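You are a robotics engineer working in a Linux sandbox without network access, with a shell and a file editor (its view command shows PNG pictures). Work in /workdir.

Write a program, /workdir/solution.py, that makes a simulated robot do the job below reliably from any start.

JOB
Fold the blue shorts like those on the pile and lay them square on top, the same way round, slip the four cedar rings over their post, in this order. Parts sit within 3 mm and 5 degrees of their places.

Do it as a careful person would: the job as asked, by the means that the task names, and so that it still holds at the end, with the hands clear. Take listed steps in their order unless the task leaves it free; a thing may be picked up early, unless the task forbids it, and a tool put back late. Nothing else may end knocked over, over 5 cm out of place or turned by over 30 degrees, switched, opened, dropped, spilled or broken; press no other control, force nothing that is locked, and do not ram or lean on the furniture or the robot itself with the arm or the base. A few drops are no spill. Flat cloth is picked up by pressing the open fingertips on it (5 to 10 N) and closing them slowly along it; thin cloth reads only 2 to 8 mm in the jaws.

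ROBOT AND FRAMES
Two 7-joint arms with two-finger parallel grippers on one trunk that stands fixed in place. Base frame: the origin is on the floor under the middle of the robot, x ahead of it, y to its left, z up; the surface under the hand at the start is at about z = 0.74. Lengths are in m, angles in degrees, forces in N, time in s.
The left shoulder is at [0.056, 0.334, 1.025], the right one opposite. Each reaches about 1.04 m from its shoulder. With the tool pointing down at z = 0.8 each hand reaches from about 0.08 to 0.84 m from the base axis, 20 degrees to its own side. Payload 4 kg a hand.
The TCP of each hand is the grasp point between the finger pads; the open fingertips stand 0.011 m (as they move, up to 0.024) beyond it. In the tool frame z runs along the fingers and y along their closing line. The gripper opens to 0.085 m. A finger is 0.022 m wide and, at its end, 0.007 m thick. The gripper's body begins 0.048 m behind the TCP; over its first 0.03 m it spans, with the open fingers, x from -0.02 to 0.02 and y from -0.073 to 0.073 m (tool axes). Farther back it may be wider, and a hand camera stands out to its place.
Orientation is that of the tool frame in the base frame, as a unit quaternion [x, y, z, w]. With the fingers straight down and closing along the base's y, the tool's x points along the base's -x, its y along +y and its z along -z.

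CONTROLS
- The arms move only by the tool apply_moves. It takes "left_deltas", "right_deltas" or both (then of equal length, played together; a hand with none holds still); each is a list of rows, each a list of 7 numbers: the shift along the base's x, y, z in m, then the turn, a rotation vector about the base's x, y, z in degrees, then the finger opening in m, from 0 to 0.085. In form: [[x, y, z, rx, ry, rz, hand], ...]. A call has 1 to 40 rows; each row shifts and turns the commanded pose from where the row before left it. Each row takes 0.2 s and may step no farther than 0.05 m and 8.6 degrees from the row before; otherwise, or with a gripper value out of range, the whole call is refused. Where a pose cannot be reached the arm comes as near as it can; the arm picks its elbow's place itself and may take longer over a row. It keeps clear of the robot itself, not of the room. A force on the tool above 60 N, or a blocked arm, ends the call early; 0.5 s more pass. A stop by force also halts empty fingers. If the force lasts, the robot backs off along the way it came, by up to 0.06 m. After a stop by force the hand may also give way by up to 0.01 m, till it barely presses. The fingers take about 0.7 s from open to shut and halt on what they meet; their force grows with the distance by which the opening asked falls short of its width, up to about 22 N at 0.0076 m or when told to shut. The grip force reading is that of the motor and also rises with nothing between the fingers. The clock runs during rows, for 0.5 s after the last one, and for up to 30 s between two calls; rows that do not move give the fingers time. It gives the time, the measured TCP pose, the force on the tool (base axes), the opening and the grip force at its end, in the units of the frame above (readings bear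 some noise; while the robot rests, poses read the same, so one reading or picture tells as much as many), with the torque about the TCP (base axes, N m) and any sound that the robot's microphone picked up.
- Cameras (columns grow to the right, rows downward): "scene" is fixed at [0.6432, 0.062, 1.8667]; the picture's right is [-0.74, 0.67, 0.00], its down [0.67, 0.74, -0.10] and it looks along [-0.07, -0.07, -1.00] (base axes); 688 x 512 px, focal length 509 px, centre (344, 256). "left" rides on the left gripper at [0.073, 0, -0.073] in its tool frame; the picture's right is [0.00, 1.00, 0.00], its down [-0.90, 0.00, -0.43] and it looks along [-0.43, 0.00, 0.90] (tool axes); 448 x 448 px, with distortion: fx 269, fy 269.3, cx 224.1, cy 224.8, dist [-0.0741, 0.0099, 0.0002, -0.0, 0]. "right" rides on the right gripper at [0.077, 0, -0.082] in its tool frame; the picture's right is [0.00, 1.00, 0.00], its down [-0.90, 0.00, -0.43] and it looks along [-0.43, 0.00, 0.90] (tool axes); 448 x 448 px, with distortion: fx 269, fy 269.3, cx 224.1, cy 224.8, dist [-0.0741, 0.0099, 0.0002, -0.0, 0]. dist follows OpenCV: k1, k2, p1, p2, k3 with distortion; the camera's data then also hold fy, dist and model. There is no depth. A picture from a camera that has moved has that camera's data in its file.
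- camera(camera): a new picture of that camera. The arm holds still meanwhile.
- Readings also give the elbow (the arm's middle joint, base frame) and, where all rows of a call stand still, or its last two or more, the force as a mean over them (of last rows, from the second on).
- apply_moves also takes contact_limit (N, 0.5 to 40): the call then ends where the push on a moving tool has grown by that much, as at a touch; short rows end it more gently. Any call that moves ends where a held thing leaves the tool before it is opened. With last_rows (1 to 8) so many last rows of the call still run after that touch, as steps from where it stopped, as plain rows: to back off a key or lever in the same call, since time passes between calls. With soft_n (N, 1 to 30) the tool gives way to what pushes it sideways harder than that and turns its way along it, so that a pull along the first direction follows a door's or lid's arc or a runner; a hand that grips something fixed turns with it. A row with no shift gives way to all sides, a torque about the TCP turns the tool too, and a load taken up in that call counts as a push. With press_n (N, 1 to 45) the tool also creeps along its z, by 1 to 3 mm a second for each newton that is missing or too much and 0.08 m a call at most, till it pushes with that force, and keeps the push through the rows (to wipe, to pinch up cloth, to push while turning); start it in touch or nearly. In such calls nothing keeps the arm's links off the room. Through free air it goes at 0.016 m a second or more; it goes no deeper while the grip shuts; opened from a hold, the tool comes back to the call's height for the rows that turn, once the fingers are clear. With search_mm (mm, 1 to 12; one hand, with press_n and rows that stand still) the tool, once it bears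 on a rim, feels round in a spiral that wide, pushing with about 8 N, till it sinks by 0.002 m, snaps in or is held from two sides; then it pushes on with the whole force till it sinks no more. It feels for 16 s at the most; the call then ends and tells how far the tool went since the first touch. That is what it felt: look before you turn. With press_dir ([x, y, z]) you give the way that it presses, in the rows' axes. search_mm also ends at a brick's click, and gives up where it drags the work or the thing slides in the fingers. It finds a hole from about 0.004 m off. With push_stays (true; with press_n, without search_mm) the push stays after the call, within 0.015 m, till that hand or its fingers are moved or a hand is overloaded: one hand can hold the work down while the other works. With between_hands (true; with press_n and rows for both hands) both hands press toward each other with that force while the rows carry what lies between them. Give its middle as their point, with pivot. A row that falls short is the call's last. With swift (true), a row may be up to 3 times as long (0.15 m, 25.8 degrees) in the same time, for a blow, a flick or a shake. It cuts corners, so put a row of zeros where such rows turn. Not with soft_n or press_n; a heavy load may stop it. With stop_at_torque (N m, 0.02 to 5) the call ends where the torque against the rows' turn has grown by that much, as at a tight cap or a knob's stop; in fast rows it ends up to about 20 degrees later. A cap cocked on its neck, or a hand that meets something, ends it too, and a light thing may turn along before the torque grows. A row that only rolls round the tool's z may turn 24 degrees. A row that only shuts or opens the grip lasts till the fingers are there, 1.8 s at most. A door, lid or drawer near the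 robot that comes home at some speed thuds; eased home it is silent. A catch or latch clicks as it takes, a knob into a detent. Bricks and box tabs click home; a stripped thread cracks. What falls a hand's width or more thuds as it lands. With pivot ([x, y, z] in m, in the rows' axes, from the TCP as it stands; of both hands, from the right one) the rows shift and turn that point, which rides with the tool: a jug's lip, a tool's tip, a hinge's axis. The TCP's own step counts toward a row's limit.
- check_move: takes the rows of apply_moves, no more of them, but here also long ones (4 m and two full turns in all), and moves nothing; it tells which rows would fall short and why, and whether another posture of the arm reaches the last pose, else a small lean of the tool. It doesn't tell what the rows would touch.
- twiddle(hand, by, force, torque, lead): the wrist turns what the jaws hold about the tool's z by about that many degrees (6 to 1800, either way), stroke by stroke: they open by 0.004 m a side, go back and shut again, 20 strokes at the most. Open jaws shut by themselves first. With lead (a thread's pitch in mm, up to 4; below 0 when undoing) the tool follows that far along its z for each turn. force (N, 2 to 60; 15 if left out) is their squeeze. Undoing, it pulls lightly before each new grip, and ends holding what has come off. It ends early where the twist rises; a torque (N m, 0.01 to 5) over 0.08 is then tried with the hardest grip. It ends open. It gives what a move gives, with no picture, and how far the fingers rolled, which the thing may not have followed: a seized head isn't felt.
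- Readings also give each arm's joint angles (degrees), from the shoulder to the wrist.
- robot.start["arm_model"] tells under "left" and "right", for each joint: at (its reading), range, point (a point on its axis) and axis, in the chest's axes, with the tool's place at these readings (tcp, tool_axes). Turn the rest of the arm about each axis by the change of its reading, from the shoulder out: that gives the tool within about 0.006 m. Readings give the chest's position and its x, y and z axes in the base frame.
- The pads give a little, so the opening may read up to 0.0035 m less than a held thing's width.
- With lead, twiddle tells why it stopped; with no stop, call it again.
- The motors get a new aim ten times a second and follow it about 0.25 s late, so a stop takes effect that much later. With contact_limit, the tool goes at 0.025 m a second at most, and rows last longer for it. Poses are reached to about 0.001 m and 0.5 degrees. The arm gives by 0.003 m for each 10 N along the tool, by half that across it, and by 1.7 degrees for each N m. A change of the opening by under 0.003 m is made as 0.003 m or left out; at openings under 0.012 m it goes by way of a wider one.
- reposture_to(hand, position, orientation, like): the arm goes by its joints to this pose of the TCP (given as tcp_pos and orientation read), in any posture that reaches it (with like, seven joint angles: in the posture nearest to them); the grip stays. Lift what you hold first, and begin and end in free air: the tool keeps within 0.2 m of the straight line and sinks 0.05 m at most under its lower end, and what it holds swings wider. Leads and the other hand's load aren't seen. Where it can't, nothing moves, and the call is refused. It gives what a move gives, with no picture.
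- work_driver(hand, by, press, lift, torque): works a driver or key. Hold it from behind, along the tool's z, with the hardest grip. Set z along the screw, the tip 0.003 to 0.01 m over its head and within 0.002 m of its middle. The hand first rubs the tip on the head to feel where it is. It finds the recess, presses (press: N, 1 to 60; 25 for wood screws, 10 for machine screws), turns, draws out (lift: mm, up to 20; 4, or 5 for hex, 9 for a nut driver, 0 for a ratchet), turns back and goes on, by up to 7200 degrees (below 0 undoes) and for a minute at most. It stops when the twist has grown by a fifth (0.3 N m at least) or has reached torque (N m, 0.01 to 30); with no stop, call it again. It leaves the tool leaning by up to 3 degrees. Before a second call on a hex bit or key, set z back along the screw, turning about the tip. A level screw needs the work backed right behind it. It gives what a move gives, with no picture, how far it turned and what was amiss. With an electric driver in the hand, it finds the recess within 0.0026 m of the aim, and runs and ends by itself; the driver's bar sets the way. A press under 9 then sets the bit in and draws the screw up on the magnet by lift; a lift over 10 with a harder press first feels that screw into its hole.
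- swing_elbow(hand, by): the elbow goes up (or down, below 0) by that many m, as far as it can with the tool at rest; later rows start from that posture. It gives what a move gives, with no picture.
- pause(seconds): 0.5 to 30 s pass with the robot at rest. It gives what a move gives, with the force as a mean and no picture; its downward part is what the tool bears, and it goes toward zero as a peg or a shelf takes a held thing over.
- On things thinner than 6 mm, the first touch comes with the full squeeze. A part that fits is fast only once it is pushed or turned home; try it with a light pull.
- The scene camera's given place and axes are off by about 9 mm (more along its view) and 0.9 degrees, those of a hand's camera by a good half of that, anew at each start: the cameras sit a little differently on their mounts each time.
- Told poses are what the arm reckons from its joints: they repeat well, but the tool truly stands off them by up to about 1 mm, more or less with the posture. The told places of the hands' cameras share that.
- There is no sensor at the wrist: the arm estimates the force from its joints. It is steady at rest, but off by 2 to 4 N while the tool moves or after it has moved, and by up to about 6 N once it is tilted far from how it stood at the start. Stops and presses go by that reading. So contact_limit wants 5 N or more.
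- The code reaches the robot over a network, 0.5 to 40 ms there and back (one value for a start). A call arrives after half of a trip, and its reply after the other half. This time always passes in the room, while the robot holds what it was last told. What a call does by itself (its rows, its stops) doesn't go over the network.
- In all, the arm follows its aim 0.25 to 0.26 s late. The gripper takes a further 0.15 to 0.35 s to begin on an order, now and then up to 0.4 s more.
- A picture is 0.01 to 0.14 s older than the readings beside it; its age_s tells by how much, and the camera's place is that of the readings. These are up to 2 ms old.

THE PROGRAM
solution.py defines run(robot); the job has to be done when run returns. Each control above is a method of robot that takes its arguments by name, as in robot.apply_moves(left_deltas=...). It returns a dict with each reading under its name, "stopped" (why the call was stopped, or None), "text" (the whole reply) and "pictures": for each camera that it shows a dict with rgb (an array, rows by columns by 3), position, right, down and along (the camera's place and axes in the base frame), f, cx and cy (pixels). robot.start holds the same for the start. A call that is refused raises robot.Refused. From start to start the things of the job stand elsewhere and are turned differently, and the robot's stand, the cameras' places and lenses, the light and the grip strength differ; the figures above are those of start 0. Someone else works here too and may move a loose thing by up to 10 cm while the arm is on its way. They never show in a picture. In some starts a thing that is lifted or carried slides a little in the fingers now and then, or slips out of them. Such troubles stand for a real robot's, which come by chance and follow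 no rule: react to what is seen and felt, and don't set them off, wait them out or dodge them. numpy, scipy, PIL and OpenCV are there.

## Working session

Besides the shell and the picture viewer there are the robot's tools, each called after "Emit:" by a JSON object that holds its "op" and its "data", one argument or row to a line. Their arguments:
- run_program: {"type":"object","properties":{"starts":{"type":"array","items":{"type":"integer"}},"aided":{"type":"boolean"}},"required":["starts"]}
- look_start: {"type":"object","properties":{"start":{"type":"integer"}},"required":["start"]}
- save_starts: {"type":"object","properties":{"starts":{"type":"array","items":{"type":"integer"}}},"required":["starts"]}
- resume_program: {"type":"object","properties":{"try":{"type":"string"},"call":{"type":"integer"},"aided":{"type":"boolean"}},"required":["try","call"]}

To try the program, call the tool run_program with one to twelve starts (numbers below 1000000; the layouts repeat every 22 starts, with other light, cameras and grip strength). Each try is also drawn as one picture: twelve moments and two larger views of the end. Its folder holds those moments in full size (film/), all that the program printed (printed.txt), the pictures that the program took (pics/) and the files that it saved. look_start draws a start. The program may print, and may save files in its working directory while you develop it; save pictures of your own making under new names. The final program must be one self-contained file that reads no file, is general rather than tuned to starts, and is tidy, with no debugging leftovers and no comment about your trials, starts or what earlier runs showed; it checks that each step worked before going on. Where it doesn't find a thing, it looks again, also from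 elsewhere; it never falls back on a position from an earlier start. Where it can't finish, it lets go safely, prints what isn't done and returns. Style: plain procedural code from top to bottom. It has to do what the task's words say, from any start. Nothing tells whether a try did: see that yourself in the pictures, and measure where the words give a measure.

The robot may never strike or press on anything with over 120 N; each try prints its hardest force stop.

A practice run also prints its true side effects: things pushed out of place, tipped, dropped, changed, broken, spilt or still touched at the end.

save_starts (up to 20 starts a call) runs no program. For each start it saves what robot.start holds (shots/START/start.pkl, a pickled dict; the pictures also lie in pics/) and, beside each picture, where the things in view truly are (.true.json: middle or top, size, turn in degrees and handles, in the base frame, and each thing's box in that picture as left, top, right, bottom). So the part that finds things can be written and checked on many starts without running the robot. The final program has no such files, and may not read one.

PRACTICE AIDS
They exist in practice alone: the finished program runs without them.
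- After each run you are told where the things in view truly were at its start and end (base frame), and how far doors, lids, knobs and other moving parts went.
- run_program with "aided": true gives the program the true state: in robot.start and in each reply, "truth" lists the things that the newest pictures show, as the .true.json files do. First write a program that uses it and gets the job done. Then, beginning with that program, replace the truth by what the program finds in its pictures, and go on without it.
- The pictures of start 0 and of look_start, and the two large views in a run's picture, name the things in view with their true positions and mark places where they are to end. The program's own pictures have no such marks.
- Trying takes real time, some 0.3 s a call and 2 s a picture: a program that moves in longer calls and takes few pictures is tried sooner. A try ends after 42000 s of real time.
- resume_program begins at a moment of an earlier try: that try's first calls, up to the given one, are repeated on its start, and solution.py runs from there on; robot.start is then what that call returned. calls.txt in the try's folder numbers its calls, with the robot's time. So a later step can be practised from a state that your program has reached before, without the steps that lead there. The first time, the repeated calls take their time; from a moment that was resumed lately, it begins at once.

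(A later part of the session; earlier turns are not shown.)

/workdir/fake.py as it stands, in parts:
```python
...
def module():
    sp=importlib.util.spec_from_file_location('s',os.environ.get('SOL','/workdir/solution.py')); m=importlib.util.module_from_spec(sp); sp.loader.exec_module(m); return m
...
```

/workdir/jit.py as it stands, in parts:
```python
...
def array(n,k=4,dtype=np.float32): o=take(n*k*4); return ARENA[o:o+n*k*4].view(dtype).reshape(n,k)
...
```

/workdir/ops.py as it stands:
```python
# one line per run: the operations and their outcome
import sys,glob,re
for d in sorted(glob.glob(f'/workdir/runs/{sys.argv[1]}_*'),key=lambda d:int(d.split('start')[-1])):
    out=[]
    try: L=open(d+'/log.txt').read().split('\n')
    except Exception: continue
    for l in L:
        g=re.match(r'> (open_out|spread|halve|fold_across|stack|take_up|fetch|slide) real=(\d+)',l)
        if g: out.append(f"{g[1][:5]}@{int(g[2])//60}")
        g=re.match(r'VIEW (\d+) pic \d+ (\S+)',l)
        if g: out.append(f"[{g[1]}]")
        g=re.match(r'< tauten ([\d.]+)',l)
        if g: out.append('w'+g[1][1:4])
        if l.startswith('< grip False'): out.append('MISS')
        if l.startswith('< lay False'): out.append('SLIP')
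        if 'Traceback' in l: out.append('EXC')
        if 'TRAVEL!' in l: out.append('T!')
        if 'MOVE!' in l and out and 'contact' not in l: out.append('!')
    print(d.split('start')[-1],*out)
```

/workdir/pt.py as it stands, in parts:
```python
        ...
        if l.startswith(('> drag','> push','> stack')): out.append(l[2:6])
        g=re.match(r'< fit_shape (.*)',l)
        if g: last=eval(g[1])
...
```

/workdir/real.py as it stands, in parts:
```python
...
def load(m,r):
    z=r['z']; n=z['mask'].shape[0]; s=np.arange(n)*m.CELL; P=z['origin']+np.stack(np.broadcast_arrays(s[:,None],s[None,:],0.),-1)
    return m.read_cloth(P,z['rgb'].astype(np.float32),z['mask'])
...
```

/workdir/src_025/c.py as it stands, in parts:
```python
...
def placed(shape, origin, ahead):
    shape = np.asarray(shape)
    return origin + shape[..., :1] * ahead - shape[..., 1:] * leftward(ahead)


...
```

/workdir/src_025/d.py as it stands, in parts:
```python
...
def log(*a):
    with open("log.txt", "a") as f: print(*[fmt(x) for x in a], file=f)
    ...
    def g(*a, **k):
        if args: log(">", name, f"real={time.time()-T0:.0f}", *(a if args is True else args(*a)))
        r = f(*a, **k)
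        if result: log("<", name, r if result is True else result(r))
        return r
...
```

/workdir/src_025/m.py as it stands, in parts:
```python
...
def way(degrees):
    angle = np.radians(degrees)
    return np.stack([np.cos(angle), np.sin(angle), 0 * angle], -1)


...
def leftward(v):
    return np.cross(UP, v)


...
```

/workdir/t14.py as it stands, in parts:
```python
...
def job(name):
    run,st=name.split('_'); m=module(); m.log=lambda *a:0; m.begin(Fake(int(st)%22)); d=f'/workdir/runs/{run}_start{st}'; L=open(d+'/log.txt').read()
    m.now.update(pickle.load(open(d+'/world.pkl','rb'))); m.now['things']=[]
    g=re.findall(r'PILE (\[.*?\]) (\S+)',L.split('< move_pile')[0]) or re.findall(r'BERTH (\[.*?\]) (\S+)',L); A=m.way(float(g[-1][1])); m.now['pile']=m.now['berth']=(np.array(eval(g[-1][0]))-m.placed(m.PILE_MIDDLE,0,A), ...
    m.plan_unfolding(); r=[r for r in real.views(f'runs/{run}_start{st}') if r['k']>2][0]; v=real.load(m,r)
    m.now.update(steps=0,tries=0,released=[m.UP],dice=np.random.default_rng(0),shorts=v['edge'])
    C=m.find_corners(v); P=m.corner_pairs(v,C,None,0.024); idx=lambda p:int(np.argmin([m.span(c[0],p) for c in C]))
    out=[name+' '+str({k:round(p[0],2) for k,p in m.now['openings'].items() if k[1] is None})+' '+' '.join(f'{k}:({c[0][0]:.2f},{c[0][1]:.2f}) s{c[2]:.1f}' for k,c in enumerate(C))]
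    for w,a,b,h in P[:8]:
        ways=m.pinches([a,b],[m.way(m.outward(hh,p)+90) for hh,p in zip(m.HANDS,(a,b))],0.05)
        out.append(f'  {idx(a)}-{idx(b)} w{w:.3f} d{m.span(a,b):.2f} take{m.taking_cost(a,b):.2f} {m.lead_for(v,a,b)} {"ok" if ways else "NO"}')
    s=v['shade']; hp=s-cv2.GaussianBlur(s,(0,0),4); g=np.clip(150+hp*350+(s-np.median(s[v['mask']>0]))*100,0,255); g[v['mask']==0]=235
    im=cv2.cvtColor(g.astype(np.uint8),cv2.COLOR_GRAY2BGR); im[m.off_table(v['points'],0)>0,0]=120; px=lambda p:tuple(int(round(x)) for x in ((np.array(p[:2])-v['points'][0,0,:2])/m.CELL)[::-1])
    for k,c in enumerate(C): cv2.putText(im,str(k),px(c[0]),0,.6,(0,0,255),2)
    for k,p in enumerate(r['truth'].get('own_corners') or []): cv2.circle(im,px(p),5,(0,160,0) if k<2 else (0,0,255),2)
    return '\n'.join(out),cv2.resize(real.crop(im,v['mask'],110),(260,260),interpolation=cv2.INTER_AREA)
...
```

Emit:
{"op": "run_program", "data": {
  "starts": [90,95,101,102,91,98,108,93,100,105,109,89],
  "aided": true
}}

```text
start 90: the program ran to its end; ended at 983 s after 419 calls; force stops 0; side effects: none; picture: runs/025_start90/film.png
truly, at the start (base frame, m): blue shorts middle [0.514, 0.619, 0.766], its own corners (two of the hem, then the upper outer ends) [[0.484, 0.693, 0.741], [0.607, 0.568, 0.741], [0.503, 0.623, 0.761], [0.519, 0.651, 0.768]], the middle of its top edge [0.497, 0.699, 0.764], 21% lying open; ring post middle [0.364, 0.749, 0.782], turned -136.0 degrees; cedar ring middle [0.288, 0.811, 0.747], turned -44.0 degrees; cedar ring middle [0.238, 0.725, 0.747], turned 93.0 degrees; cedar ring middle [0.647, 0.221, 0.747], turned 126.0 degrees; cedar ring middle [0.818, 0.164, 0.747], turned 125.0 degrees
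truly, at the end (base frame, m): blue shorts middle [0.557, 0.545, 0.754], its own corners (two of the hem, then the upper outer ends) [[0.646, 0.343, 0.741], [0.551, 0.594, 0.753], [0.425, 0.497, 0.741], [0.649, 0.351, 0.753]], the middle of its top edge [0.589, 0.408, 0.752], 34% lying open; ring post middle [0.365, 0.75, 0.782], turned -136.0 degrees; cedar ring middle [0.365, 0.75, 0.808], turned -172.0 degrees
Not done: the shorts do not lie folded on the pile.

start 95: the program ran to its end; ended at 924 s after 388 calls; force stops 0; side effects: none; picture: runs/025_start95/film.png
truly, at the start (base frame, m): blue shorts middle [0.505, 0.635, 0.766], its own corners (two of the hem, then the upper outer ends) [[0.471, 0.709, 0.741], [0.601, 0.589, 0.741], [0.494, 0.64, 0.761], [0.508, 0.668, 0.768]], the middle of its top edge [0.483, 0.715, 0.764], 21% lying open; ring post middle [0.126, 0.746, 0.782], turned -104.0 degrees; cedar ring middle [0.249, 0.66, 0.747], turned -2.0 degrees; cedar ring middle [0.274, 0.776, 0.747], turned -45.0 degrees; cedar ring middle [0.54, 0.373, 0.747], turned -67.0 degrees; cedar ring middle [0.585, 0.211, 0.747], turned -70.0 degrees
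truly, at the end (base frame, m): blue shorts middle [0.527, 0.52, 0.749], its own corners (two of the hem, then the upper outer ends) [[0.321, 0.66, 0.741], [0.277, 0.637, 0.756], [0.608, 0.303, 0.745], [0.624, 0.317, 0.741]], the middle of its top edge [0.733, 0.407, 0.769], 49% lying open; ring post middle [0.126, 0.747, 0.782], turned -104.0 degrees; cedar ring middle [0.125, 0.747, 0.763], turned 3.0 degrees
Not done: the shorts do not lie folded on the pile.
Not done: the pile is not back in its place.

start 101: the program ran to its end; ended at 894 s after 389 calls; force stops 0; side effects: none; picture: runs/025_start101/film.png
truly, at the start (base frame, m): blue shorts middle [0.564, 0.532, 0.766], its own corners (two of the hem, then the upper outer ends) [[0.516, 0.597, 0.741], [0.667, 0.506, 0.741], [0.552, 0.534, 0.761], [0.561, 0.564, 0.768]], the middle of its top edge [0.527, 0.606, 0.764], 21% lying open; ring post middle [0.263, 0.916, 0.782], turned -98.0 degrees; cedar ring middle [0.299, 0.79, 0.747], turned -150.0 degrees; cedar ring middle [0.287, 0.652, 0.747], turned 84.0 degrees; cedar ring middle [0.638, 0.212, 0.747], turned 120.0 degrees; cedar ring middle [0.832, 0.059, 0.747], turned -141.0 degrees
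truly, at the end (base frame, m): blue shorts middle [0.877, 0.453, 0.785], its own corners (two of the hem, then the upper outer ends) [[1.03, 0.414, 0.791], [1.037, 0.397, 0.769], [1.014, 0.418, 0.795], [0.994, 0.512, 0.774]], the middle of its top edge [0.948, 0.577, 0.79], 28% lying open; ring post middle [0.262, 0.917, 0.782], turned -98.0 degrees; cedar ring middle [0.262, 0.917, 0.808], turned -142.0 degrees; cedar ring middle [0.263, 0.917, 0.793], turned 100.0 degrees; cedar ring middle [0.262, 0.916, 0.763], turned -147.0 degrees; cedar ring middle [0.262, 0.917, 0.778], turned -52.0 degrees

start 102: the program ran to its end; ended at 767 s after 311 calls; force stops 0; side effects: none; picture: runs/025_start102/film.png
truly, at the start (base frame, m): blue shorts middle [0.595, 0.501, 0.766], its own corners (two of the hem, then the upper outer ends) [[0.565, 0.575, 0.741], [0.689, 0.45, 0.741], [0.584, 0.505, 0.761], [0.6, 0.533, 0.768]], the middle of its top edge [0.577, 0.581, 0.764], 21% lying open; ring post middle [0.405, 0.7, 0.782], turned -164.0 degrees; cedar ring middle [0.295, 0.58, 0.747], turned 172.0 degrees; cedar ring middle [0.349, 0.821, 0.747], turned -31.0 degrees; cedar ring middle [0.756, 0.406, 0.747], turned 129.0 degrees; cedar ring middle [0.565, 0.268, 0.747], turned 0.0 degrees
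truly, at the end (base frame, m): blue shorts middle [0.592, 0.546, 0.747], its own corners (two of the hem, then the upper outer ends) [[0.906, 0.734, 0.742], [0.466, 0.747, 0.741], [0.477, 0.401, 0.742], [0.733, 0.303, 0.745]], the middle of its top edge [0.584, 0.332, 0.742], 78% lying open; ring post middle [0.405, 0.7, 0.791], turned -164.0 degrees; cedar ring middle [0.405, 0.699, 0.817], turned -44.0 degrees
Not done: the shorts do not lie folded on the pile.

start 91: the program ran to its end; ended at 666 s after 311 calls; force stops 0; side effects: none; picture: runs/025_start91/film.png
truly, at the start (base frame, m): blue shorts middle [0.6, -0.447, 0.766], its own corners (two of the hem, then the upper outer ends) [[0.673, -0.414, 0.741], [0.553, -0.542, 0.741], [0.604, -0.436, 0.761], [0.632, -0.451, 0.768]], the middle of its top edge [0.679, -0.426, 0.764], 21% lying open; ring post middle [0.862, -0.115, 0.782], turned 4.0 degrees; cedar ring middle [0.729, -0.23, 0.747], turned -39.0 degrees; cedar ring middle [0.73, -0.105, 0.747], turned 137.0 degrees; cedar ring middle [0.451, -0.578, 0.747], turned -150.0 degrees; cedar ring middle [0.176, -0.706, 0.747], turned 61.0 degrees
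truly, at the end (base frame, m): blue shorts middle [0.323, -0.838, 0.788], its own corners (two of the hem, then the upper outer ends) [[0.342, -0.966, 0.776], [0.261, -0.966, 0.779], [0.38, -0.959, 0.789], [0.413, -0.932, 0.781]], the middle of its top edge [0.307, -0.962, 0.781], 29% lying open; ring post middle [0.864, -0.115, 0.782], turned 4.0 degrees; cedar ring middle [0.865, -0.116, 0.763], turned -28.0 degrees; cedar ring middle [0.864, -0.115, 0.778], turned 133.0 degrees; cedar ring middle [0.865, -0.115, 0.793], turned -103.0 degrees; cedar ring middle [0.864, -0.115, 0.808], turned 150.0 degrees; folded shorts middle [0.32, -0.866, 0.764], turned -145.0 degrees; folded shorts middle [0.323, -0.857, 0.748], turned -148.0 degrees

start 98: the program ran to its end; ended at 1897 s after 1014 calls; force stops 0; side effects: none; picture: runs/025_start98/film.png
truly, at the start (base frame, m): blue shorts middle [0.517, -0.508, 0.766], its own corners (two of the hem, then the upper outer ends) [[0.57, -0.448, 0.741], [0.513, -0.614, 0.741], [0.516, -0.496, 0.761], [0.548, -0.498, 0.768]], the middle of its top edge [0.581, -0.457, 0.764], 21% lying open; ring post middle [0.764, -0.334, 0.782], turned 92.0 degrees; cedar ring middle [0.615, -0.188, 0.747], turned -102.0 degrees; cedar ring middle [0.724, -0.197, 0.747], turned 117.0 degrees; cedar ring middle [0.342, -0.513, 0.747], turned -31.0 degrees; cedar ring middle [0.092, -0.848, 0.747], turned -116.0 degrees
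truly, at the end (base frame, m): blue shorts middle [0.736, -0.373, 0.758], its own corners (two of the hem, then the upper outer ends) [[0.652, -0.428, 0.741], [0.869, -0.099, 0.753], [0.678, -0.368, 0.762], [0.81, -0.311, 0.744]], the middle of its top edge [0.796, -0.429, 0.755], 37% lying open; ring post middle [0.753, -0.299, 0.791], turned 85.0 degrees; cedar ring middle [-0.054, -0.986, 0.747], turned 151.0 degrees; cedar ring middle [0.018, -0.923, 0.747], turned 13.0 degrees; cedar ring middle [0.779, -0.312, 0.776], turned -131.0 degrees; cedar ring middle [0.516, -0.758, 0.761], turned -129.0 degrees
Not done: the shorts do not lie folded on the pile.
Not done: not all four rings are on the post.

start 108: the program ran to its end; ended at 913 s after 389 calls; force stops 0; side effects: none; picture: runs/025_start108/film.png
truly, at the start (base frame, m): blue shorts middle [0.595, -0.546, 0.766], its own corners (two of the hem, then the upper outer ends) [[0.67, -0.514, 0.741], [0.546, -0.64, 0.741], [0.6, -0.535, 0.761], [0.627, -0.55, 0.768]], the middle of its top edge [0.675, -0.527, 0.764], 21% lying open; ring post middle [0.926, -0.315, 0.782], turned -23.0 degrees; cedar ring middle [0.708, -0.173, 0.747], turned -179.0 degrees; cedar ring middle [0.768, -0.435, 0.747], turned -169.0 degrees; cedar ring middle [0.32, -0.523, 0.747], turned 12.0 degrees; cedar ring middle [0.145, -0.681, 0.747], turned 107.0 degrees; folded shorts middle [0.405, -0.814, 0.764], turned -135.0 degrees; folded shorts middle [0.399, -0.808, 0.748], turned -138.0 degrees
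truly, at the end (base frame, m): blue shorts middle [0.663, -0.319, 0.747], its own corners (two of the hem, then the upper outer ends) [[0.777, -0.659, 0.746], [0.804, -0.234, 0.741], [0.576, -0.145, 0.676], [0.426, -0.38, 0.766]], the middle of its top edge [0.469, -0.279, 0.745], 67% lying open; ring post middle [0.928, -0.318, 0.782], turned -23.0 degrees; cedar ring middle [0.928, -0.318, 0.793], turned 167.0 degrees; cedar ring middle [0.928, -0.317, 0.778], turned -163.0 degrees; cedar ring middle [0.928, -0.317, 0.808], turned 47.0 degrees; cedar ring middle [0.927, -0.318, 0.763], turned -174.0 degrees; folded shorts middle [0.403, -0.819, 0.764], turned -137.0 degrees; folded shorts middle [0.395, -0.81, 0.748], turned -137.0 degrees
Not done: the shorts do not lie folded on the pile.

start 93: the program ran to its end; ended at 574 s after 272 calls; force stops 0; side effects: none; picture: runs/025_start93/film.png
truly, at the start (base frame, m): blue shorts middle [0.677, 0.055, 0.766], its own corners (two of the hem, then the upper outer ends) [[0.681, 0.136, 0.741], [0.74, -0.03, 0.741], [0.669, 0.064, 0.761], [0.695, 0.082, 0.768]], the middle of its top edge [0.695, 0.136, 0.764], 21% lying open; ring post middle [0.538, 0.497, 0.782], turned 131.0 degrees; cedar ring middle [0.809, 0.419, 0.747], turned 111.0 degrees; cedar ring middle [0.673, 0.409, 0.747], turned 98.0 degrees; cedar ring middle [0.525, -0.426, 0.747], turned 10.0 degrees; cedar ring middle [0.558, -0.198, 0.747], turned 30.0 degrees
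truly, at the end (base frame, m): blue shorts middle [0.769, -0.33, 0.783], its own corners (two of the hem, then the upper outer ends) [[0.897, -0.43, 0.78], [0.879, -0.456, 0.784], [0.907, -0.34, 0.79], [0.92, -0.327, 0.772]], the middle of its top edge [0.891, -0.199, 0.795], 30% lying open; ring post middle [0.541, 0.498, 0.782], turned 137.0 degrees; cedar ring middle [0.541, 0.497, 0.793], turned 124.0 degrees; cedar ring middle [0.54, 0.498, 0.778], turned 110.0 degrees; cedar ring middle [0.541, 0.497, 0.808], turned 104.0 degrees; cedar ring middle [0.541, 0.498, 0.763], turned 91.0 degrees

start 100: the program ran to its end; ended at 830 s after 352 calls; force stops 0; side effects: none; picture: runs/025_start100/film.png
truly, at the start (base frame, m): blue shorts middle [0.685, -0.014, 0.766], its own corners (two of the hem, then the upper outer ends) [[0.722, 0.057, 0.741], [0.707, -0.118, 0.741], [0.682, -0.003, 0.761], [0.713, 0.003, 0.768]], the middle of its top edge [0.735, 0.051, 0.764], 21% lying open; ring post middle [0.725, 0.314, 0.782], turned 163.0 degrees; cedar ring middle [0.562, 0.135, 0.747], turned -126.0 degrees; cedar ring middle [0.513, 0.339, 0.747], turned -83.0 degrees; cedar ring middle [0.524, -0.181, 0.747], turned 107.0 degrees; cedar ring middle [0.512, -0.401, 0.747], turned 39.0 degrees
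truly, at the end (base frame, m): blue shorts middle [0.788, -0.439, 0.785], its own corners (two of the hem, then the upper outer ends) [[0.902, -0.534, 0.786], [0.85, -0.564, 0.775], [0.939, -0.433, 0.794], [0.936, -0.438, 0.785]], the middle of its top edge [0.9, -0.29, 0.79], 28% lying open; ring post middle [0.723, 0.313, 0.782], turned 165.0 degrees; cedar ring middle [0.723, 0.313, 0.778], turned -106.0 degrees; cedar ring middle [0.722, 0.312, 0.793], turned -91.0 degrees; cedar ring middle [0.723, 0.313, 0.763], turned 157.0 degrees; cedar ring middle [0.723, 0.312, 0.808], turned 88.0 degrees

start 105: the program ran to its end; ended at 1067 s after 431 calls; force stops 0; side effects: none; picture: runs/025_start105/film.png
truly, at the start (base frame, m): blue shorts middle [0.719, -0.075, 0.766], its own corners (two of the hem, then the upper outer ends) [[0.773, -0.015, 0.741], [0.715, -0.181, 0.741], [0.719, -0.063, 0.761], [0.75, -0.065, 0.768]], the middle of its top edge [0.784, -0.024, 0.764], 21% lying open; ring post middle [0.605, 0.384, 0.782], turned 100.0 degrees; cedar ring middle [0.584, 0.074, 0.747], turned 121.0 degrees; cedar ring middle [0.743, 0.15, 0.747], turned 152.0 degrees; cedar ring middle [0.43, -0.171, 0.747], turned -14.0 degrees; cedar ring middle [0.563, -0.553, 0.747], turned 87.0 degrees
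truly, at the end (base frame, m): blue shorts middle [0.769, -0.474, 0.784], its own corners (two of the hem, then the upper outer ends) [[0.87, -0.616, 0.779], [0.88, -0.592, 0.778], [0.924, -0.469, 0.781], [0.911, -0.495, 0.799]], the middle of its top edge [0.873, -0.334, 0.801], 30% lying open; ring post middle [0.604, 0.386, 0.782], turned 103.0 degrees; cedar ring middle [0.604, 0.386, 0.808], turned 128.0 degrees; cedar ring middle [0.604, 0.386, 0.763], turned 159.0 degrees; cedar ring middle [0.604, 0.387, 0.793], turned -22.0 degrees; cedar ring middle [0.604, 0.386, 0.778], turned 160.0 degrees

start 109: the program ran to its end; ended at 818 s after 348 calls; force stops 0; side effects: none; picture: runs/025_start109/film.png
truly, at the start (base frame, m): blue shorts middle [0.672, 0.078, 0.766], its own corners (two of the hem, then the upper outer ends) [[0.707, 0.151, 0.741], [0.698, -0.025, 0.741], [0.669, 0.089, 0.761], [0.699, 0.096, 0.768]], the middle of its top edge [0.719, 0.145, 0.764], 21% lying open; ring post middle [0.575, 0.329, 0.782], turned -21.0 degrees; cedar ring middle [0.711, 0.325, 0.747], turned 113.0 degrees; cedar ring middle [0.677, 0.439, 0.747], turned -47.0 degrees; cedar ring middle [0.462, -0.235, 0.747], turned 173.0 degrees; cedar ring middle [0.464, -0.33, 0.747], turned 139.0 degrees; folded shorts middle [0.713, -0.333, 0.764], turned -92.0 degrees
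truly, at the end (base frame, m): blue shorts middle [0.712, 0.157, 0.748], its own corners (two of the hem, then the upper outer ends) [[0.502, 0.156, 0.741], [0.764, 0.492, 0.743], [0.956, 0.065, 0.752], [0.706, -0.12, 0.748]], the middle of its top edge [0.843, -0.019, 0.742], 79% lying open; ring post middle [0.572, 0.327, 0.784], turned -9.0 degrees; cedar ring middle [0.573, 0.327, 0.78], turned 98.0 degrees; cedar ring middle [0.572, 0.327, 0.765], turned -48.0 degrees; cedar ring middle [0.573, 0.328, 0.795], turned -135.0 degrees; cedar ring middle [0.573, 0.326, 0.81], turned -165.0 degrees
Not done: the shorts do not lie folded on the pile.

start 89: the program ran to its end; ended at 3271 s after 1293 calls; force stops 0; side effects: none; picture: runs/025_start89/film.png
truly, at the start (base frame, m): blue shorts middle [0.724, -0.12, 0.766], its own corners (two of the hem, then the upper outer ends) [[0.748, -0.043, 0.741], [0.764, -0.219, 0.741], [0.718, -0.11, 0.761], [0.748, -0.099, 0.768]], the middle of its top edge [0.761, -0.047, 0.764], 21% lying open; ring post middle [0.564, 0.245, 0.782], turned -19.0 degrees; cedar ring middle [0.664, 0.211, 0.747], turned 34.0 degrees; cedar ring middle [0.658, 0.096, 0.747], turned -125.0 degrees; cedar ring middle [0.531, -0.667, 0.747], turned -39.0 degrees; cedar ring middle [0.583, -0.313, 0.747], turned 82.0 degrees
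truly, at the end (base frame, m): blue shorts middle [0.619, 0.035, 0.755], its own corners (two of the hem, then the upper outer ends) [[0.543, 0.325, 0.753], [0.859, -0.066, 0.747], [0.702, -0.075, 0.762], [0.709, 0.028, 0.745]], the middle of its top edge [0.629, -0.057, 0.791], 38% lying open; ring post middle [0.62, 0.326, 0.782], turned -21.0 degrees; cedar ring middle [0.62, 0.325, 0.763], turned 39.0 degrees; cedar ring middle [0.834, -0.795, 0.747], turned 169.0 degrees; cedar ring middle [0.996, -0.723, 0.747], turned -66.0 degrees; cedar ring middle [0.935, -0.815, 0.747], turned -26.0 degrees
Not done: the shorts do not lie folded on the pile.
Not done: not all four rings are on the post.
```

```bash
cd /workdir; export OMP_NUM_THREADS=1; ls runs | grep 025; python ops.py 025 | cut -c1-700
```

```text
025_start100
025_start101
025_start102
025_start105
025_start108
025_start109
025_start89
025_start90
025_start91
025_start93
025_start95
025_start98
89 [1] [2] ! T! ! T! ! T! ! T! ! T! ! T! ! T! ! T! ! T! ! ! ! ! ! ! ! ! ! ! [3] ! ! [4] [5] open_@67 ! w.45 [6] sprea@81 w.32 [7] halve@88 slide@88 slide@89 ! w.40 [8] [9] stack@98 ! SLIP [10] take_@106 ! [11] open_@114 ! w.33 [12] [13] [14] [15] ! ! ! ! ! ! ! ! ! ! ! ! ! !
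90 [1] [2] ! ! [3] ! ! [4] [5] open_@23 ! w.43 [6] sprea@43 ! w.31 [7] open_@51 fetch@51 [8] open_@57 ! w.44 ! [9] sprea@70 ! w.30 [10] open_@81 fetch@81 [11] open_@84 ! w.44 ! [12] sprea@91 ! w.29 [13] halve@98 slide@98 slide@99 w.43 [14] [15] stack@106 ! ! [16] take_@125 [17] [18] [19] [20] [21]
91 [1] [2] [3] open_@16 ! w.42 ! [4] ! ! [5] ! [6] [7] [8] sprea@40 ! w.27 [9] halve@46 slide@46 slide@47 ! w.40 [10] [11] stack@57 ! ! [12] [13] [14] [15] [16]
93 [1] [2] [3] open_@15 ! w.42 [4] sprea@36 ! w.26 [5] halve@46 slide@46 slide@46 ! w.42 [6] [7] stack@57 ! ! [8]
95 [1] [2] ! ! [3] ! [4] [5] [6] [7] open_@19 ! w.42 [8] sprea@37 ! w.30 [9] halve@47 slide@47 slide@47 w.43 [10] [11] stack@59 ! ! [12] take_@80 [13] open_@85 ! w.46 [14] open_@92 fetch@92 [15] open_@94 w.46 [16] sprea@101 ! w.31 [17] halve@108 slide@108 slide@109 ! w.40 [18] [19] stack@120 ! MISS [20] [21] stack@123 ! MISS [22] [23] stack@125 ! MISS [24] [25] [26] [27]
98 [1] [2] [3] open_@14 ! w.44 ! ! [4] ! ! [5] ! [6] [7] [8] sprea@38 w.32 [9] halve@46 slide@46 slide@46 ! w.40 [10] [11] stack@59 ! ! [12] take_@78 ! [13] open_@84 ! w.44 [14] sprea@90 fetch@90 [15] sprea@93 ! w.27 [16] open_@99 ! w.39 [17] open_@106 ! w.37 [18] take_@115 [19] [20] [21] [22] [23] [24] [25] ! ! ! ! ! ! ! ! ! ! ! ! ! ! ! ! ! ! ! ! ! ! ! ! ! ! ! ! ! ! ! ! ! ! ! ! ! ! ! ! ! ! ! ! ! ! ! ! ! ! ! ! ! ! ! ! ! ! ! ! ! ! ! ! ! ! ! ! !
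100 [1] [2] ! ! [3] [4] open_@18 ! w.42 [5] sprea@37 ! w.30 [6] halve@46 slide@46 slide@47 ! w.42 [7] [8] open_@58 w.47 [9] open_@68 w.47 [10] sprea@77 ! w.3 [11] halve@84 slide@84 slide@85 ! w.41 [12] [13] stack@92 ! ! [14] [15] [16]
101 [1] [2] ! ! [3] ! ! [4] ! ! [5] [6] [7] open_@20 ! w.37 [8] sprea@37 ! w.31 [9] halve@46 slide@46 slide@46 ! w.37 SLIP [10] open_@58 ! w.42 [11] open_@72 ! w.46 [12] open_@81 ! w.36 [13] open_@87 ! w.38 [14] sprea@94 ! w.29 [15] halve@101 slide@101 slide@102 ! w.40 [16] [17] stack@110 ! ! [18] [19] [20] [21] [22] [23] [24] [25] [26]
102 [1] [2] ! ! [3] [4] open_@17 ! w.36 [5] open_@35 w.47 [6] open_@45 w.46 [7] take_@59 ! [8] open_@70 ! w.23 [9] open_@81 ! w.45 [10] open_@90 ! w.41 [11] open_@99 ! w.37 [12] open_@106 ! w.38 [13] open_@115 ! w.43 [14] ! ! !
105 [1] [2] ! ! T! ! T! ! T! ! ! ! [3] [4] open_@20 ! w.41 [5] sprea@39 w.32 [6] halve@46 slide@46 slide@47 ! w.39 [7] [8] stack@60 ! ! [9] take_@78 ! [10] open_@83 w.47 [11] open_@90 ! w.39 [12] open_@97 w.47 [13] sprea@103 ! w.30 [14] halve@111 slide@111 slide@111 ! w.41 [15] [16] stack@122 ! ! [17] [18] [19] [20]
108 [1] [2] [3] open_@14 ! w.42 ! [4] ! [5] ! ! [6] ! [7] ! [8] [9] ! [10] [11] sprea@41 ! w.28 [12] halve@49 slide@49 slide@50 w.43 [13] [14] stack@62 ! ! [15] take_@81 ! [16] open_@86 w.46 [17] open_@94 ! w.43 [18] sprea@101 fetch@101 [19] sprea@105 w.32 ! SLIP [20] open_@113 ! w.41 [21] [22] [23] [24] [25]
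109 T! [1] [2] ! ! ! [3] open_@15 ! w.44 [4] sprea@35 ! w.27 [5] halve@43 slide@43 slide@44 w.43 [6] [7] stack@54 ! ! [8] take_@74 [9] sprea@82 ! w.24 [10] open_@88 ! w.43 [11] open_@94 ! w.34 [12] sprea@100 ! w.30 SLIP [13] open_@106 ! w.44 [14] sprea@115 ! w.29 [15]
```

```bash
cd /workdir; export OMP_NUM_THREADS=1; cat pk.py; for s in 89 90 91 93 95 98 100 101 102 105 108 109; do echo $s $(grep -o "real=[0-9]*" runs/025_start$s/log.txt | tail -1) $(grep -E "^NEAT|< stack" runs/025_start$s/log.txt | tr '\n' ' '); done; ls -l --time-style=full-iso runs/025_start89/log.txt runs/025_start98/log.txt runs/025_start93/log.txt
```

```text
# packets on the pile: true corners in the pile's frame, and the top view
import sys,re,glob,pickle,cv2,numpy as np
from fake import module
m=module(); ims=[]; S=int(sys.argv[2])
for st in sys.argv[3:]:
    d=f'runs/{sys.argv[1]}_start{st}'; L=open(d+'/log.txt').read().split('\n')
    for i,l in enumerate(L):
        if l.startswith('TRUTH'):
            T=eval(l[6:]); o,a=[np.array(eval(x)) for x in re.findall(r'\[.*?\]',L[i+1])]; loc=lambda p:(np.round([(np.array(p)-o)@a,-(np.array(p)-o)@m.leftward(a),p[2]-.772],3)*1000).astype(int).tolist()
            var=[x for x in L[:i] if x.startswith('VARIANT')][-1:]
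            print(st,var,'corners',[loc(p) for p in T['corners']],'own',[loc(p) for p in T['own_corners']],'neck',loc(T['neck']),'c',loc(T['centre']),'top',round(T['top_z']-.772,3),{k:v for k,v in T.items() if k not in('name','corners','own_corners','neck','centre','top_z','box')})
            k=int(re.match(r'VIEW (\d+)',[x for x in L[:i] if x.startswith('VIEW')][-1])[1]); z=np.load(f'{d}/v{k:02d}.npz'); 
            u,v=np.meshgrid(np.linspace(.33,-.07,S),np.linspace(-.055,.345,S),indexing='ij'); P=o+u[...,None]*a-v[...,None]*m.leftward(a); q=((P-z['origin'])[...,:2]/m.CELL).astype(np.float32)
            im=cv2.remap(z['rgb'][...,::-1].copy(),q[...,1],q[...,0],cv2.INTER_CUBIC); im=cv2.convertScaleAbs(im,alpha=1.5)
            px=lambda u,v:(int((v+.055)/.4*S),int((.33-u)/.4*S))
            cv2.polylines(im,[np.int32([px(*p) for p in m.PILE])],True,(0,255,255),1)
            for p in T['corners']: x=loc(p); cv2.circle(im,px(x[0]/1e3,x[1]/1e3),3,(255,0,255),-1)
            for j,p in enumerate(T['own_corners']+[T['neck']]): x=loc(p); cv2.circle(im,px(x[0]/1e3,x[1]/1e3),3,[(0,255,0),(0,0,255),(255,255,255)][j//2],-1)
            cv2.putText(im,st,(2,11),0,.4,(0,0,255),1,cv2.LINE_AA); ims.append(im)
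N=1600//S; ims+=[ims[0]*0]*(-len(ims)%N); cv2.imwrite('v/a.png',np.vstack([np.hstack(ims[k:k+N]) for k in range(0,len(ims),N)]))
89 real=11070 < stack False NEAT False
90 real=8114 < stack True NEAT False
91 real=5409 < stack True NEAT True
93 real=4909 < stack True NEAT True
95 real=7928 < stack True NEAT False < stack None < stack None < stack None
98 real=11555 < stack True NEAT False
100 real=6716 < stack True NEAT True
101 real=8126 < stack True NEAT True
102 real=7849
105 real=8371 < stack True NEAT False < stack True NEAT True
108 real=7848 < stack True NEAT False
109 real=7767 < stack True NEAT False
-rw-r--r-- 1 agent agent 56690 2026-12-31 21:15:02.285257246 +0000 runs/025_start89/log.txt
-rw-r--r-- 1 agent agent 21964 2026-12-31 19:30:52.410371390 +0000 runs/025_start93/log.txt
-rw-r--r-- 1 agent agent 82144 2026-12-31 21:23:34.427987459 +0000 runs/025_start98/log.txt
```

```bash
cd /workdir; export OMP_NUM_THREADS=1; python pk.py 025 266 91 93 100 101 105 89 90 95 98 108 109 | cut -c1-330
```

```text
91 [] corners [[3, 7, 10], [1, 284, 18], [242, 239, 26], [245, 4, -2]] own [[212, 227, 4], [151, 282, 7], [235, 198, 18], [241, 154, 9]] neck [184, 248, 10] c [111, 145, 16] top 0.067 {'lies_open': 0.29}
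93 [] corners [[6, -11, 13], [-6, 251, 10], [204, 272, 6], [275, 24, 10]] own [[209, 260, 8], [184, 279, 12], [247, 178, 18], [264, 170, 0]] neck [277, 39, 23] c [120, 124, 11] top 0.044 {'lies_open': 0.3}
100 [] corners [[-2, 17, 17], [-18, 250, 5], [187, 266, 16], [264, 14, 9]] own [[191, 252, 14], [132, 264, 3], [258, 167, 22], [253, 170, 13]] neck [265, 19, 18] c [113, 126, 13] top 0.041 {'lies_open': 0.28}
101 [] corners [[16, 262, 16], [236, 267, 4], [280, 37, 14], [15, 6, 18]] own [[235, 241, 20], [230, 259, -4], [224, 230, 25], [258, 141, 2]] neck [257, 60, 18] c [129, 126, 13] top 0.044 {'lies_open': 0.28}
105 [] corners [[30, -8, 20], [7, 263, 2], [283, 218, -2], [245, -70, -4]] own [[288, 18, -31], [181, 290, 10], [277, 194, 14], [310, 13, 41]] neck [305, 78, -5] c [164, 80, 10] top 0.063 {'lies_open': 0.38}
105 [] corners [[5, -4, 15], [5, 268, 12], [208, 260, 18], [261, -11, 9]] own [[188, 278, 8], [203, 256, 6], [269, 145, 8], [252, 167, 27]] neck [248, 2, 29] c [118, 118, 12] top 0.039 {'lies_open': 0.3}
89 [] corners [[111, -164, -18], [8, 264, 11], [217, 331, -21], [424, 19, -26]] own [[111, -164, -18], [149, 293, 9], [210, 315, -31], [448, 131, -31]] neck [328, 211, -26] c [220, 127, 1] top 0.048 {'lies_open': 0.47}
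90 [] corners [[-30, 230, 22], [191, 283, 2], [236, 41, 18], [-1, -9, 23]] own [[219, 245, 11], [195, 276, 11], [172, 209, 12], [202, 174, 11]] neck [236, 49, 35] c [99, 122, 12] top 0.049 {'lies_open': 0.27}
95 [] corners [[16, 287, 24], [213, 284, 8], [311, -33, 14], [15, 0, 13]] own [[208, -56, -31], [213, 272, 3], [235, 230, 35], [300, -25, 34]] neck [295, 116, -12] c [156, 78, 12] top 0.048 {'lies_open': 0.39}
98 [] corners [[9, -7, 22], [-3, 266, 8], [204, 262, 5], [284, 39, 7]] own [[210, 250, 9], [155, 277, 11], [268, 187, 29], [253, 179, -6]] neck [283, 37, -3] c [120, 126, 12] top 0.04 {'lies_open': 0.31}
108 [] corners [[-10, 11, 26], [-11, 266, 15], [191, 283, 10], [245, 15, 11]] own [[193, 273, 19], [196, 263, 4], [233, 190, 25], [257, 151, 16]] neck [248, 34, 17] c [108, 130, 11] top 0.046 {'lies_open': 0.29}
109 [] corners [[-15, 265, 16], [169, 297, 2], [266, 54, 15], [1, 20, 20]] own [[175, 289, 10], [146, 283, 3], [232, 188, 20], [212, 190, 1]] neck [265, 59, 22] c [104, 143, 12] top 0.04 {'lies_open': 0.28}
```

View /workdir/v/a.png

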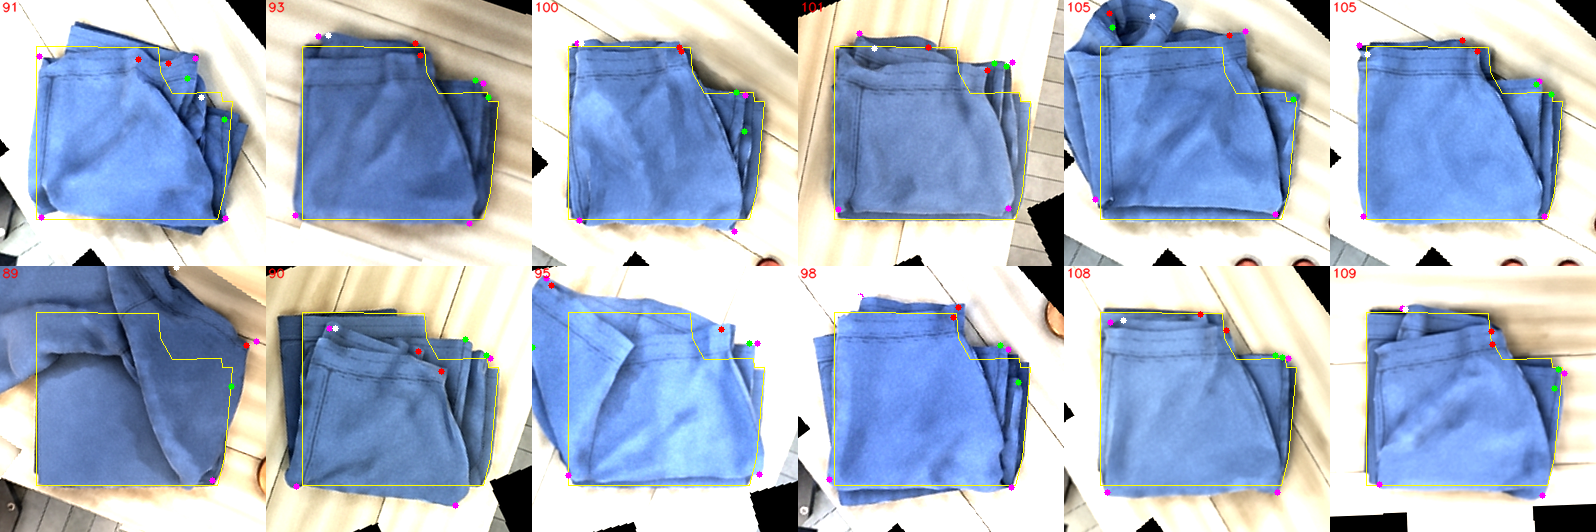

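```bash
cd /workdir; for s in 90 91 89 95; do echo "== $s"; grep -E "^PILE|^BERTH" runs/025_start$s/log.txt | cut -c1-110 | head -8; awk '/^> stack/{p=1} p{print} /^NEAT/{if(p)exit}' runs/025_start$s/log.txt | grep -v "^VIEW" | cut -c1-290 | sed 's/real=[0-9]* //; s/, /,/g' | head -24; done
```

```text
== 90
BERTH [0.841, 0.234, 0.74] -29.506 from [0.883, 0.446, 0.74] 22.994
PILE [0.871, 0.342, 0.74] 0.895 guess [0.859, 0.325, 0.74] -7.006
PILE [0.85, 0.248, 0.74] -26.022 guess [0.841, 0.236, 0.74] -29.105
PILE [0.85, 0.248, 0.74] -26.044 guess [0.85, 0.248, 0.74] -26.022
PILEPOSE [0.8, 0.434, 0.74] [0.898, -0.439, -0.0]
PILE [0.904, 0.374, 0.74] 2.571 guess [0.882, 0.361, 0.74] 6.691
PILE [0.895, 0.459, 0.74] 16.802 guess [0.89, 0.447, 0.74] 19.117
PILE [0.895, 0.453, 0.74] 16.338 guess [0.894, 0.447, 0.74] 16.715
> stack <view> [0.666,0.598,0.74] [0.364,-0.931,-0.0]
   move t=739.1 l:[0.656,0.594,0.764] lean8 F[0.0,3.3,5.3] g0.0548 r:[0.424,0.496,0.762] lean56 F[0.2,-0.1,3.4] g0.07 
   move t=745.8 l:[0.64,0.588,0.768] lean13 F[3.0,0.2,8.5] g0.0063 r:[0.45,0.499,0.765] lean57 F[-1.0,1.8,2.9] g0.0079 
< grip True
> lay right [0,[0.77,0.327,0.74],[-0.898,0.439,0.0]] 0.202 {'left': 0.25,'right': 0.25}
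   move t=754.0 l:[0.797,0.423,0.796] lean75 F[4.3,-2.3,12.2] g0.0033 r:[0.71,0.237,0.812] lean49 F[-0.6,2.2,-0.6] g0.0056 
   move t=755.7 l:[0.759,0.464,0.893] lean74 F[1.2,0.7,2.4] g0.0851 r:[0.66,0.211,0.898] lean48 F[-1.8,-0.8,-1.7] g0.0851 
< lay True
< stack True
> smooth [0.748,0.237,0.74]
   move t=771.0 l:[0.749,0.237,0.86] lean0 F[0.4,0.6,1.3] g0.0132 
   MOVE! t=774.2 l:[0.749,0.236,0.806] lean0 F[1.5,2.5,2.7] g0.0132 ["stopped in row 2 (left hand): the force on the tool changed by as much as was asked; the commanded pose now lies on the row's line,as far along as the tool got"]
   move t=776.1 l:[0.748,0.237,0.797] lean0 F[0.9,1.4,3.5] g0.0805 
   move t=777.8 l:[0.748,0.236,0.9] lean2 F[-0.6,-0.3,1.5] g0.0851 
< smooth None
> smooth [0.805,0.353,0.74]
   move t=780.6 l:[0.807,0.352,0.86] lean8 F[1.3,1.0,0.6] g0.0129 
   MOVE! t=783.8 l:[0.807,0.353,0.808] lean8 F[0.3,-0.4,2.3] g0.0129 ["stopped in row 2 (left hand): the force on the tool changed by as much as was asked; the commanded pose now lies on the row's line,as far along as the tool got"]
   move t=785.7 l:[0.808,0.352,0.799] lean8 F[0.0,0.9,3.2] g0.0812 
   move t=787.4 l:[0.808,0.352,0.9] lean12 F[0.8,1.8,3.5] g0.0851 
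< smooth None
NEAT False
== 91
BERTH [0.43, -0.62, 0.74] 12.539 from [0.331, -0.861, 0.74] -47.461
PILE [0.381, -0.758, 0.74] -25.724 guess [0.381, -0.74, 0.74] -17.461
PILE [0.425, -0.666, 0.74] -5.656 guess [0.419, -0.65, 0.74] 4.276
PILE [0.43, -0.62, 0.74] 12.539 guess [0.43, -0.62, 0.74] 12.539
PILE [0.43, -0.62, 0.74] 12.539 guess [0.43, -0.62, 0.74] 12.539
PILE [0.43, -0.62, 0.74] 12.539 guess [0.43, -0.62, 0.74] 12.539
PILEPOSE [0.275, -0.506, 0.74] [0.976, 0.217, 0.0]
PILE [0.403, -0.716, 0.74] -14.924 guess [0.393, -0.744, 0.74] -14.817
> stack <view> [0.539,-0.201,0.74] [0.647,0.763,0.0]
   move t=421.6 l:[0.551,-0.21,0.762] lean8 F[1.2,-0.8,1.4] g0.0551 r:[0.734,-0.366,0.76] lean6 F[0.3,-0.8,3.1] g0.0703 
   move t=428.4 l:[0.565,-0.223,0.767] lean13 F[0.6,-0.2,3.1] g0.0053 r:[0.716,-0.349,0.77] lean13 F[0.2,1.5,10.7] g0.0076 
< grip True
> lay right [0,[0.319,-0.615,0.74],[-0.976,-0.217,-0.0]] 0.187 {'left': 0.25,'right': 0.25}
   move t=435.1 l:[0.29,-0.507,0.823] lean80 F[3.7,-0.1,-3.2] g0.0023 r:[0.33,-0.715,0.802] lean47 F[7.5,0.7,12.2] g0.0069 
   move t=437.6 l:[0.263,-0.439,0.9] lean80 F[2.1,0.2,-2.6] g0.0851 r:[0.301,-0.763,0.894] lean46 F[0.7,0.7,1.4] g0.0851 
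< lay True
< stack True
> smooth [0.357,-0.693,0.74]
   move t=450.5 r:[0.357,-0.692,0.859] lean0 F[-0.5,0.0,1.2] g0.0129 
   MOVE! t=453.5 r:[0.358,-0.694,0.809] lean0 F[-0.2,0.4,3.9] g0.0125 ["stopped in row 2 (right hand): the force on the tool changed by as much as was asked; the commanded pose now lies on the row's line,as far along as the tool got"]
   move t=456.1 r:[0.357,-0.694,0.8] lean0 F[1.0,0.0,1.6] g0.0812 
   move t=457.8 r:[0.357,-0.693,0.899] lean0 F[1.5,-0.2,0.9] g0.0851 
< smooth None
> smooth [0.329,-0.566,0.74]
   move t=461.0 r:[0.329,-0.567,0.86] lean0 F[1.5,-0.3,1.2] g0.0132 
   MOVE! t=464.1 r:[0.329,-0.566,0.806] lean0 F[1.1,-1.0,3.7] g0.0132 ["stopped in row 2 (right hand): the force on the tool changed by as much as was asked; the commanded pose now lies on the row's line,as far along as the tool got"]
   move t=466.9 r:[0.329,-0.566,0.798] lean0 F[1.2,-1.2,2.6] g0.0799 
   move t=468.0 r:[0.329,-0.565,0.9] lean0 F[0.3,-0.4,0.1] g0.0832 
< smooth None
NEAT True
== 89
BERTH [0.659, -0.483, 0.74] 22.976 from [0.859, -0.523, 0.74] -22.024
PILE [0.73, -0.499, 0.74] 3.584 guess [0.726, -0.496, 0.74] 7.976
PILE [0.666, -0.485, 0.74] 20.727 guess [0.659, -0.483, 0.74] 22.976
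PILE [0.666, -0.485, 0.74] 20.743 guess [0.666, -0.485, 0.74] 20.727
PILEPOSE [0.496, -0.394, 0.74] [0.935, 0.354, 0.0]
PILE [0.797, -0.495, 0.74] -8.816 guess [0.795, -0.498, 0.74] -8.683
PILE [0.855, -0.516, 0.74] -19.788 guess [0.853, -0.518, 0.74] -20.196
PILE [0.857, -0.519, 0.74] -21.403 guess [0.858, -0.52, 0.74] -21.364
> stack <view> [0.862,0.057,0.74] [0.661,-0.751,-0.0]
   move t=1322.3 l:[0.862,0.061,0.768] lean39 F[0.9,0.3,4.8] g0.0558 r:[0.662,-0.12,0.76] lean7 F[-0.1,-0.3,2.4] g0.0704 
   move t=1328.8 l:[0.847,0.054,0.768] lean40 F[1.2,0.3,1.6] g0.0061 r:[0.68,-0.102,0.766] lean14 F[-0.1,2.2,3.0] g0.0041 
< grip True
> lay right [0,[0.554,-0.492,0.74],[-0.935,-0.354,-0.0]] 0.22 {'left': 0.25,'right': 0.25}
   MOVE! t=1330.5 l:[0.842,0.031,0.941] lean38 F[2.3,-0.8,-2.1] g0.0 r:[0.692,-0.134,0.946] lean13 F[0.6,-0.5,-1.9] g0.0041 ['stopped in row 5 (left hand): the held thing left the tool; the commanded pose is now the measured one']
   move t=1336.6 l:[0.501,-0.387,0.806] lean49 F[-1.8,0.1,-1.2] g0.0 r:[0.583,-0.602,0.806] lean47 F[5.7,3.5,3.8] g0.0041 
   move t=1338.9 l:[0.455,-0.357,0.899] lean49 F[-0.1,0.1,-2.1] g0.0853 r:[0.564,-0.654,0.897] lean47 F[2.5,1.4,-1.3] g0.0853 
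< lay False
< stack False
NEAT False
== 95
BERTH [0.834, 0.194, 0.74] -22.528 from [0.849, 0.321, 0.74] 22.472
PILE [0.853, 0.256, 0.74] 8.968 guess [0.839, 0.236, 0.74] -7.528
PILE [0.851, 0.22, 0.74] -0.626 guess [0.835, 0.197, 0.74] -21.032
PILE [0.826, 0.166, 0.74] -21.061 guess [0.835, 0.18, 0.74] -19.844
PILE [0.835, 0.204, 0.74] -22.993 guess [0.831, 0.193, 0.74] -22.873
PILE [0.835, 0.205, 0.74] -22.996 guess [0.835, 0.204, 0.74] -22.993
PILEPOSE [0.775, 0.388, 0.74] [0.921, -0.391, -0.0]
PILE [0.844, 0.197, 0.74] -22.788 guess [0.835, 0.205, 0.74] -22.996
> stack <view> [0.62,0.61,0.74] [0.477,-0.879,-0.0]
   move t=413.0 l:[0.608,0.604,0.764] lean8 F[2.1,1.9,1.1] g0.0555 r:[0.39,0.48,0.764] lean48 F[0.0,-1.2,5.5] g0.07 
   move t=419.7 l:[0.592,0.595,0.766] lean13 F[3.2,0.8,1.8] g0.0032 r:[0.413,0.488,0.766] lean49 F[-0.8,0.2,6.2] g0.006 
< grip True
> lay right [0,[0.746,0.269,0.74],[-0.921,0.391,0.0]] 0.201 {'left': 0.25,'right': 0.25}
   move t=428.3 l:[0.767,0.369,0.792] lean76 F[1.3,5.1,0.1] g0.0027 r:[0.693,0.175,0.807] lean47 F[1.5,-1.0,-0.4] g0.004 
   move t=430.8 l:[0.73,0.408,0.898] lean76 F[2.0,4.6,-3.0] g0.0853 r:[0.646,0.15,0.899] lean47 F[0.8,-0.2,-0.6] g0.0848 
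< lay True
< stack True
> smooth [0.734,0.188,0.74]
   move t=444.4 l:[0.734,0.187,0.86] lean0 F[0.0,1.0,-0.7] g0.0128 
   MOVE! t=447.8 l:[0.734,0.188,0.804] lean0 F[0.2,0.4,1.2] g0.0124 ["stopped in row 2 (left hand): the force on the tool changed by as much as was asked; the commanded pose now lies on the row's line,as far along as the tool got"]
   move t=449.7 l:[0.734,0.189,0.795] lean0 F[0.9,0.8,-0.3] g0.0808 
   move t=451.3 l:[0.733,0.188,0.9] lean0 F[0.9,-0.5,-0.2] g0.0853 
< smooth None
> smooth [0.784,0.308,0.74]
   move t=454.5 l:[0.786,0.307,0.86] lean4 F[1.6,2.0,-1.8] g0.0128 
   MOVE! t=457.9 l:[0.786,0.307,0.802] lean4 F[-0.6,0.8,0.9] g0.0128 ["stopped in row 2 (left hand): the force on the tool changed by as much as was asked; the commanded pose now lies on the row's line,as far along as the tool got"]
   move t=460.5 l:[0.786,0.308,0.793] lean4 F[1.5,-1.6,0.9] g0.0804 
   move t=461.8 l:[0.786,0.308,0.9] lean8 F[1.3,0.5,-2.4] g0.0853 
< smooth None
NEAT False
```

```bash
cd /workdir; export OMP_NUM_THREADS=1; cat > pv.py <<'E'
# pile views with the outline believed after each: pv.py RUN size cols st[:a:b]...
import sys,re,cv2,numpy as np,pickle
from fake import module
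m=module(); ims=[]; S=int(sys.argv[2])
for spec in sys.argv[4:]:
    st,*rng=spec.split(':'); d=f'runs/{sys.argv[1]}_start{st}'; L=open(d+'/log.txt').read().split('\n'); k=None
    for l in L:
        if l.startswith('VIEW'): k=int(l.split()[1]); pic=int(l.split()[3])
        if l.startswith('< fit_shape'): fit=l.split()[-2:]
        if (l.startswith('PILE ') or l.startswith('NEAT')) and (not rng or int(rng[0])<=k<=int(rng[1])):
            if l.startswith('PILE '): g=re.match(r'PILE (\[.*?\]) (\S+)',l); a=m.way(float(g[2])); o=np.array(eval(g[1]))-m.placed(m.PILE_MIDDLE,0,a)
            try: z=np.load(f'{d}/v{k:02d}.npz')
            except Exception: continue
            u,v=np.meshgrid(np.linspace(.42,-.16,S),np.linspace(-.145,.435,S),indexing='ij'); P=o+u[...,None]*a-v[...,None]*m.leftward(a); q=((P-z['origin'])[...,:2]/m.CELL).astype(np.float32)
            im=cv2.remap(z['rgb'][...,::-1].copy(),q[...,1],q[...,0],cv2.INTER_CUBIC); im=cv2.convertScaleAbs(im,alpha=1.4); mk=cv2.remap(z['mask'],q[...,1],q[...,0],cv2.INTER_NEAREST)
            px=lambda u,v:(int((v+.145)/.58*S),int((.42-u)/.58*S)); cv2.drawContours(im,cv2.findContours(mk,0,1)[0],-1,(0,0,255),1)
            cv2.polylines(im,[np.int32([px(*p) for p in m.PILE])],True,(0,255,255),1)
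            for t in pickle.load(open(f'{d}/s{pic:03d}.pkl','rb'))['truth'] or []:
                if t['name']=='folded shorts': p=np.array(t.get('centre') or t.get('middle')); cv2.circle(im,px((p-o)@a,-(p-o)@m.leftward(a)),3,(0,255,0),-1)
            cv2.putText(im,f'{st}.{k} {l[:10] if l[0]=="N" else " ".join(fit)}',(2,11),0,.4,(0,0,255),1,cv2.LINE_AA); ims.append(im)
N=int(sys.argv[3]); ims+=[ims[0]*0]*(-len(ims)%N); cv2.imwrite('v/a.png',np.vstack([np.hstack(ims[k:k+N]) for k in range(0,len(ims),N)]))
E
python pv.py 025 226 7 91:0:16 90:15:16 98:4:12 108:4:15 95:11:12
```

```text
(no output)
```

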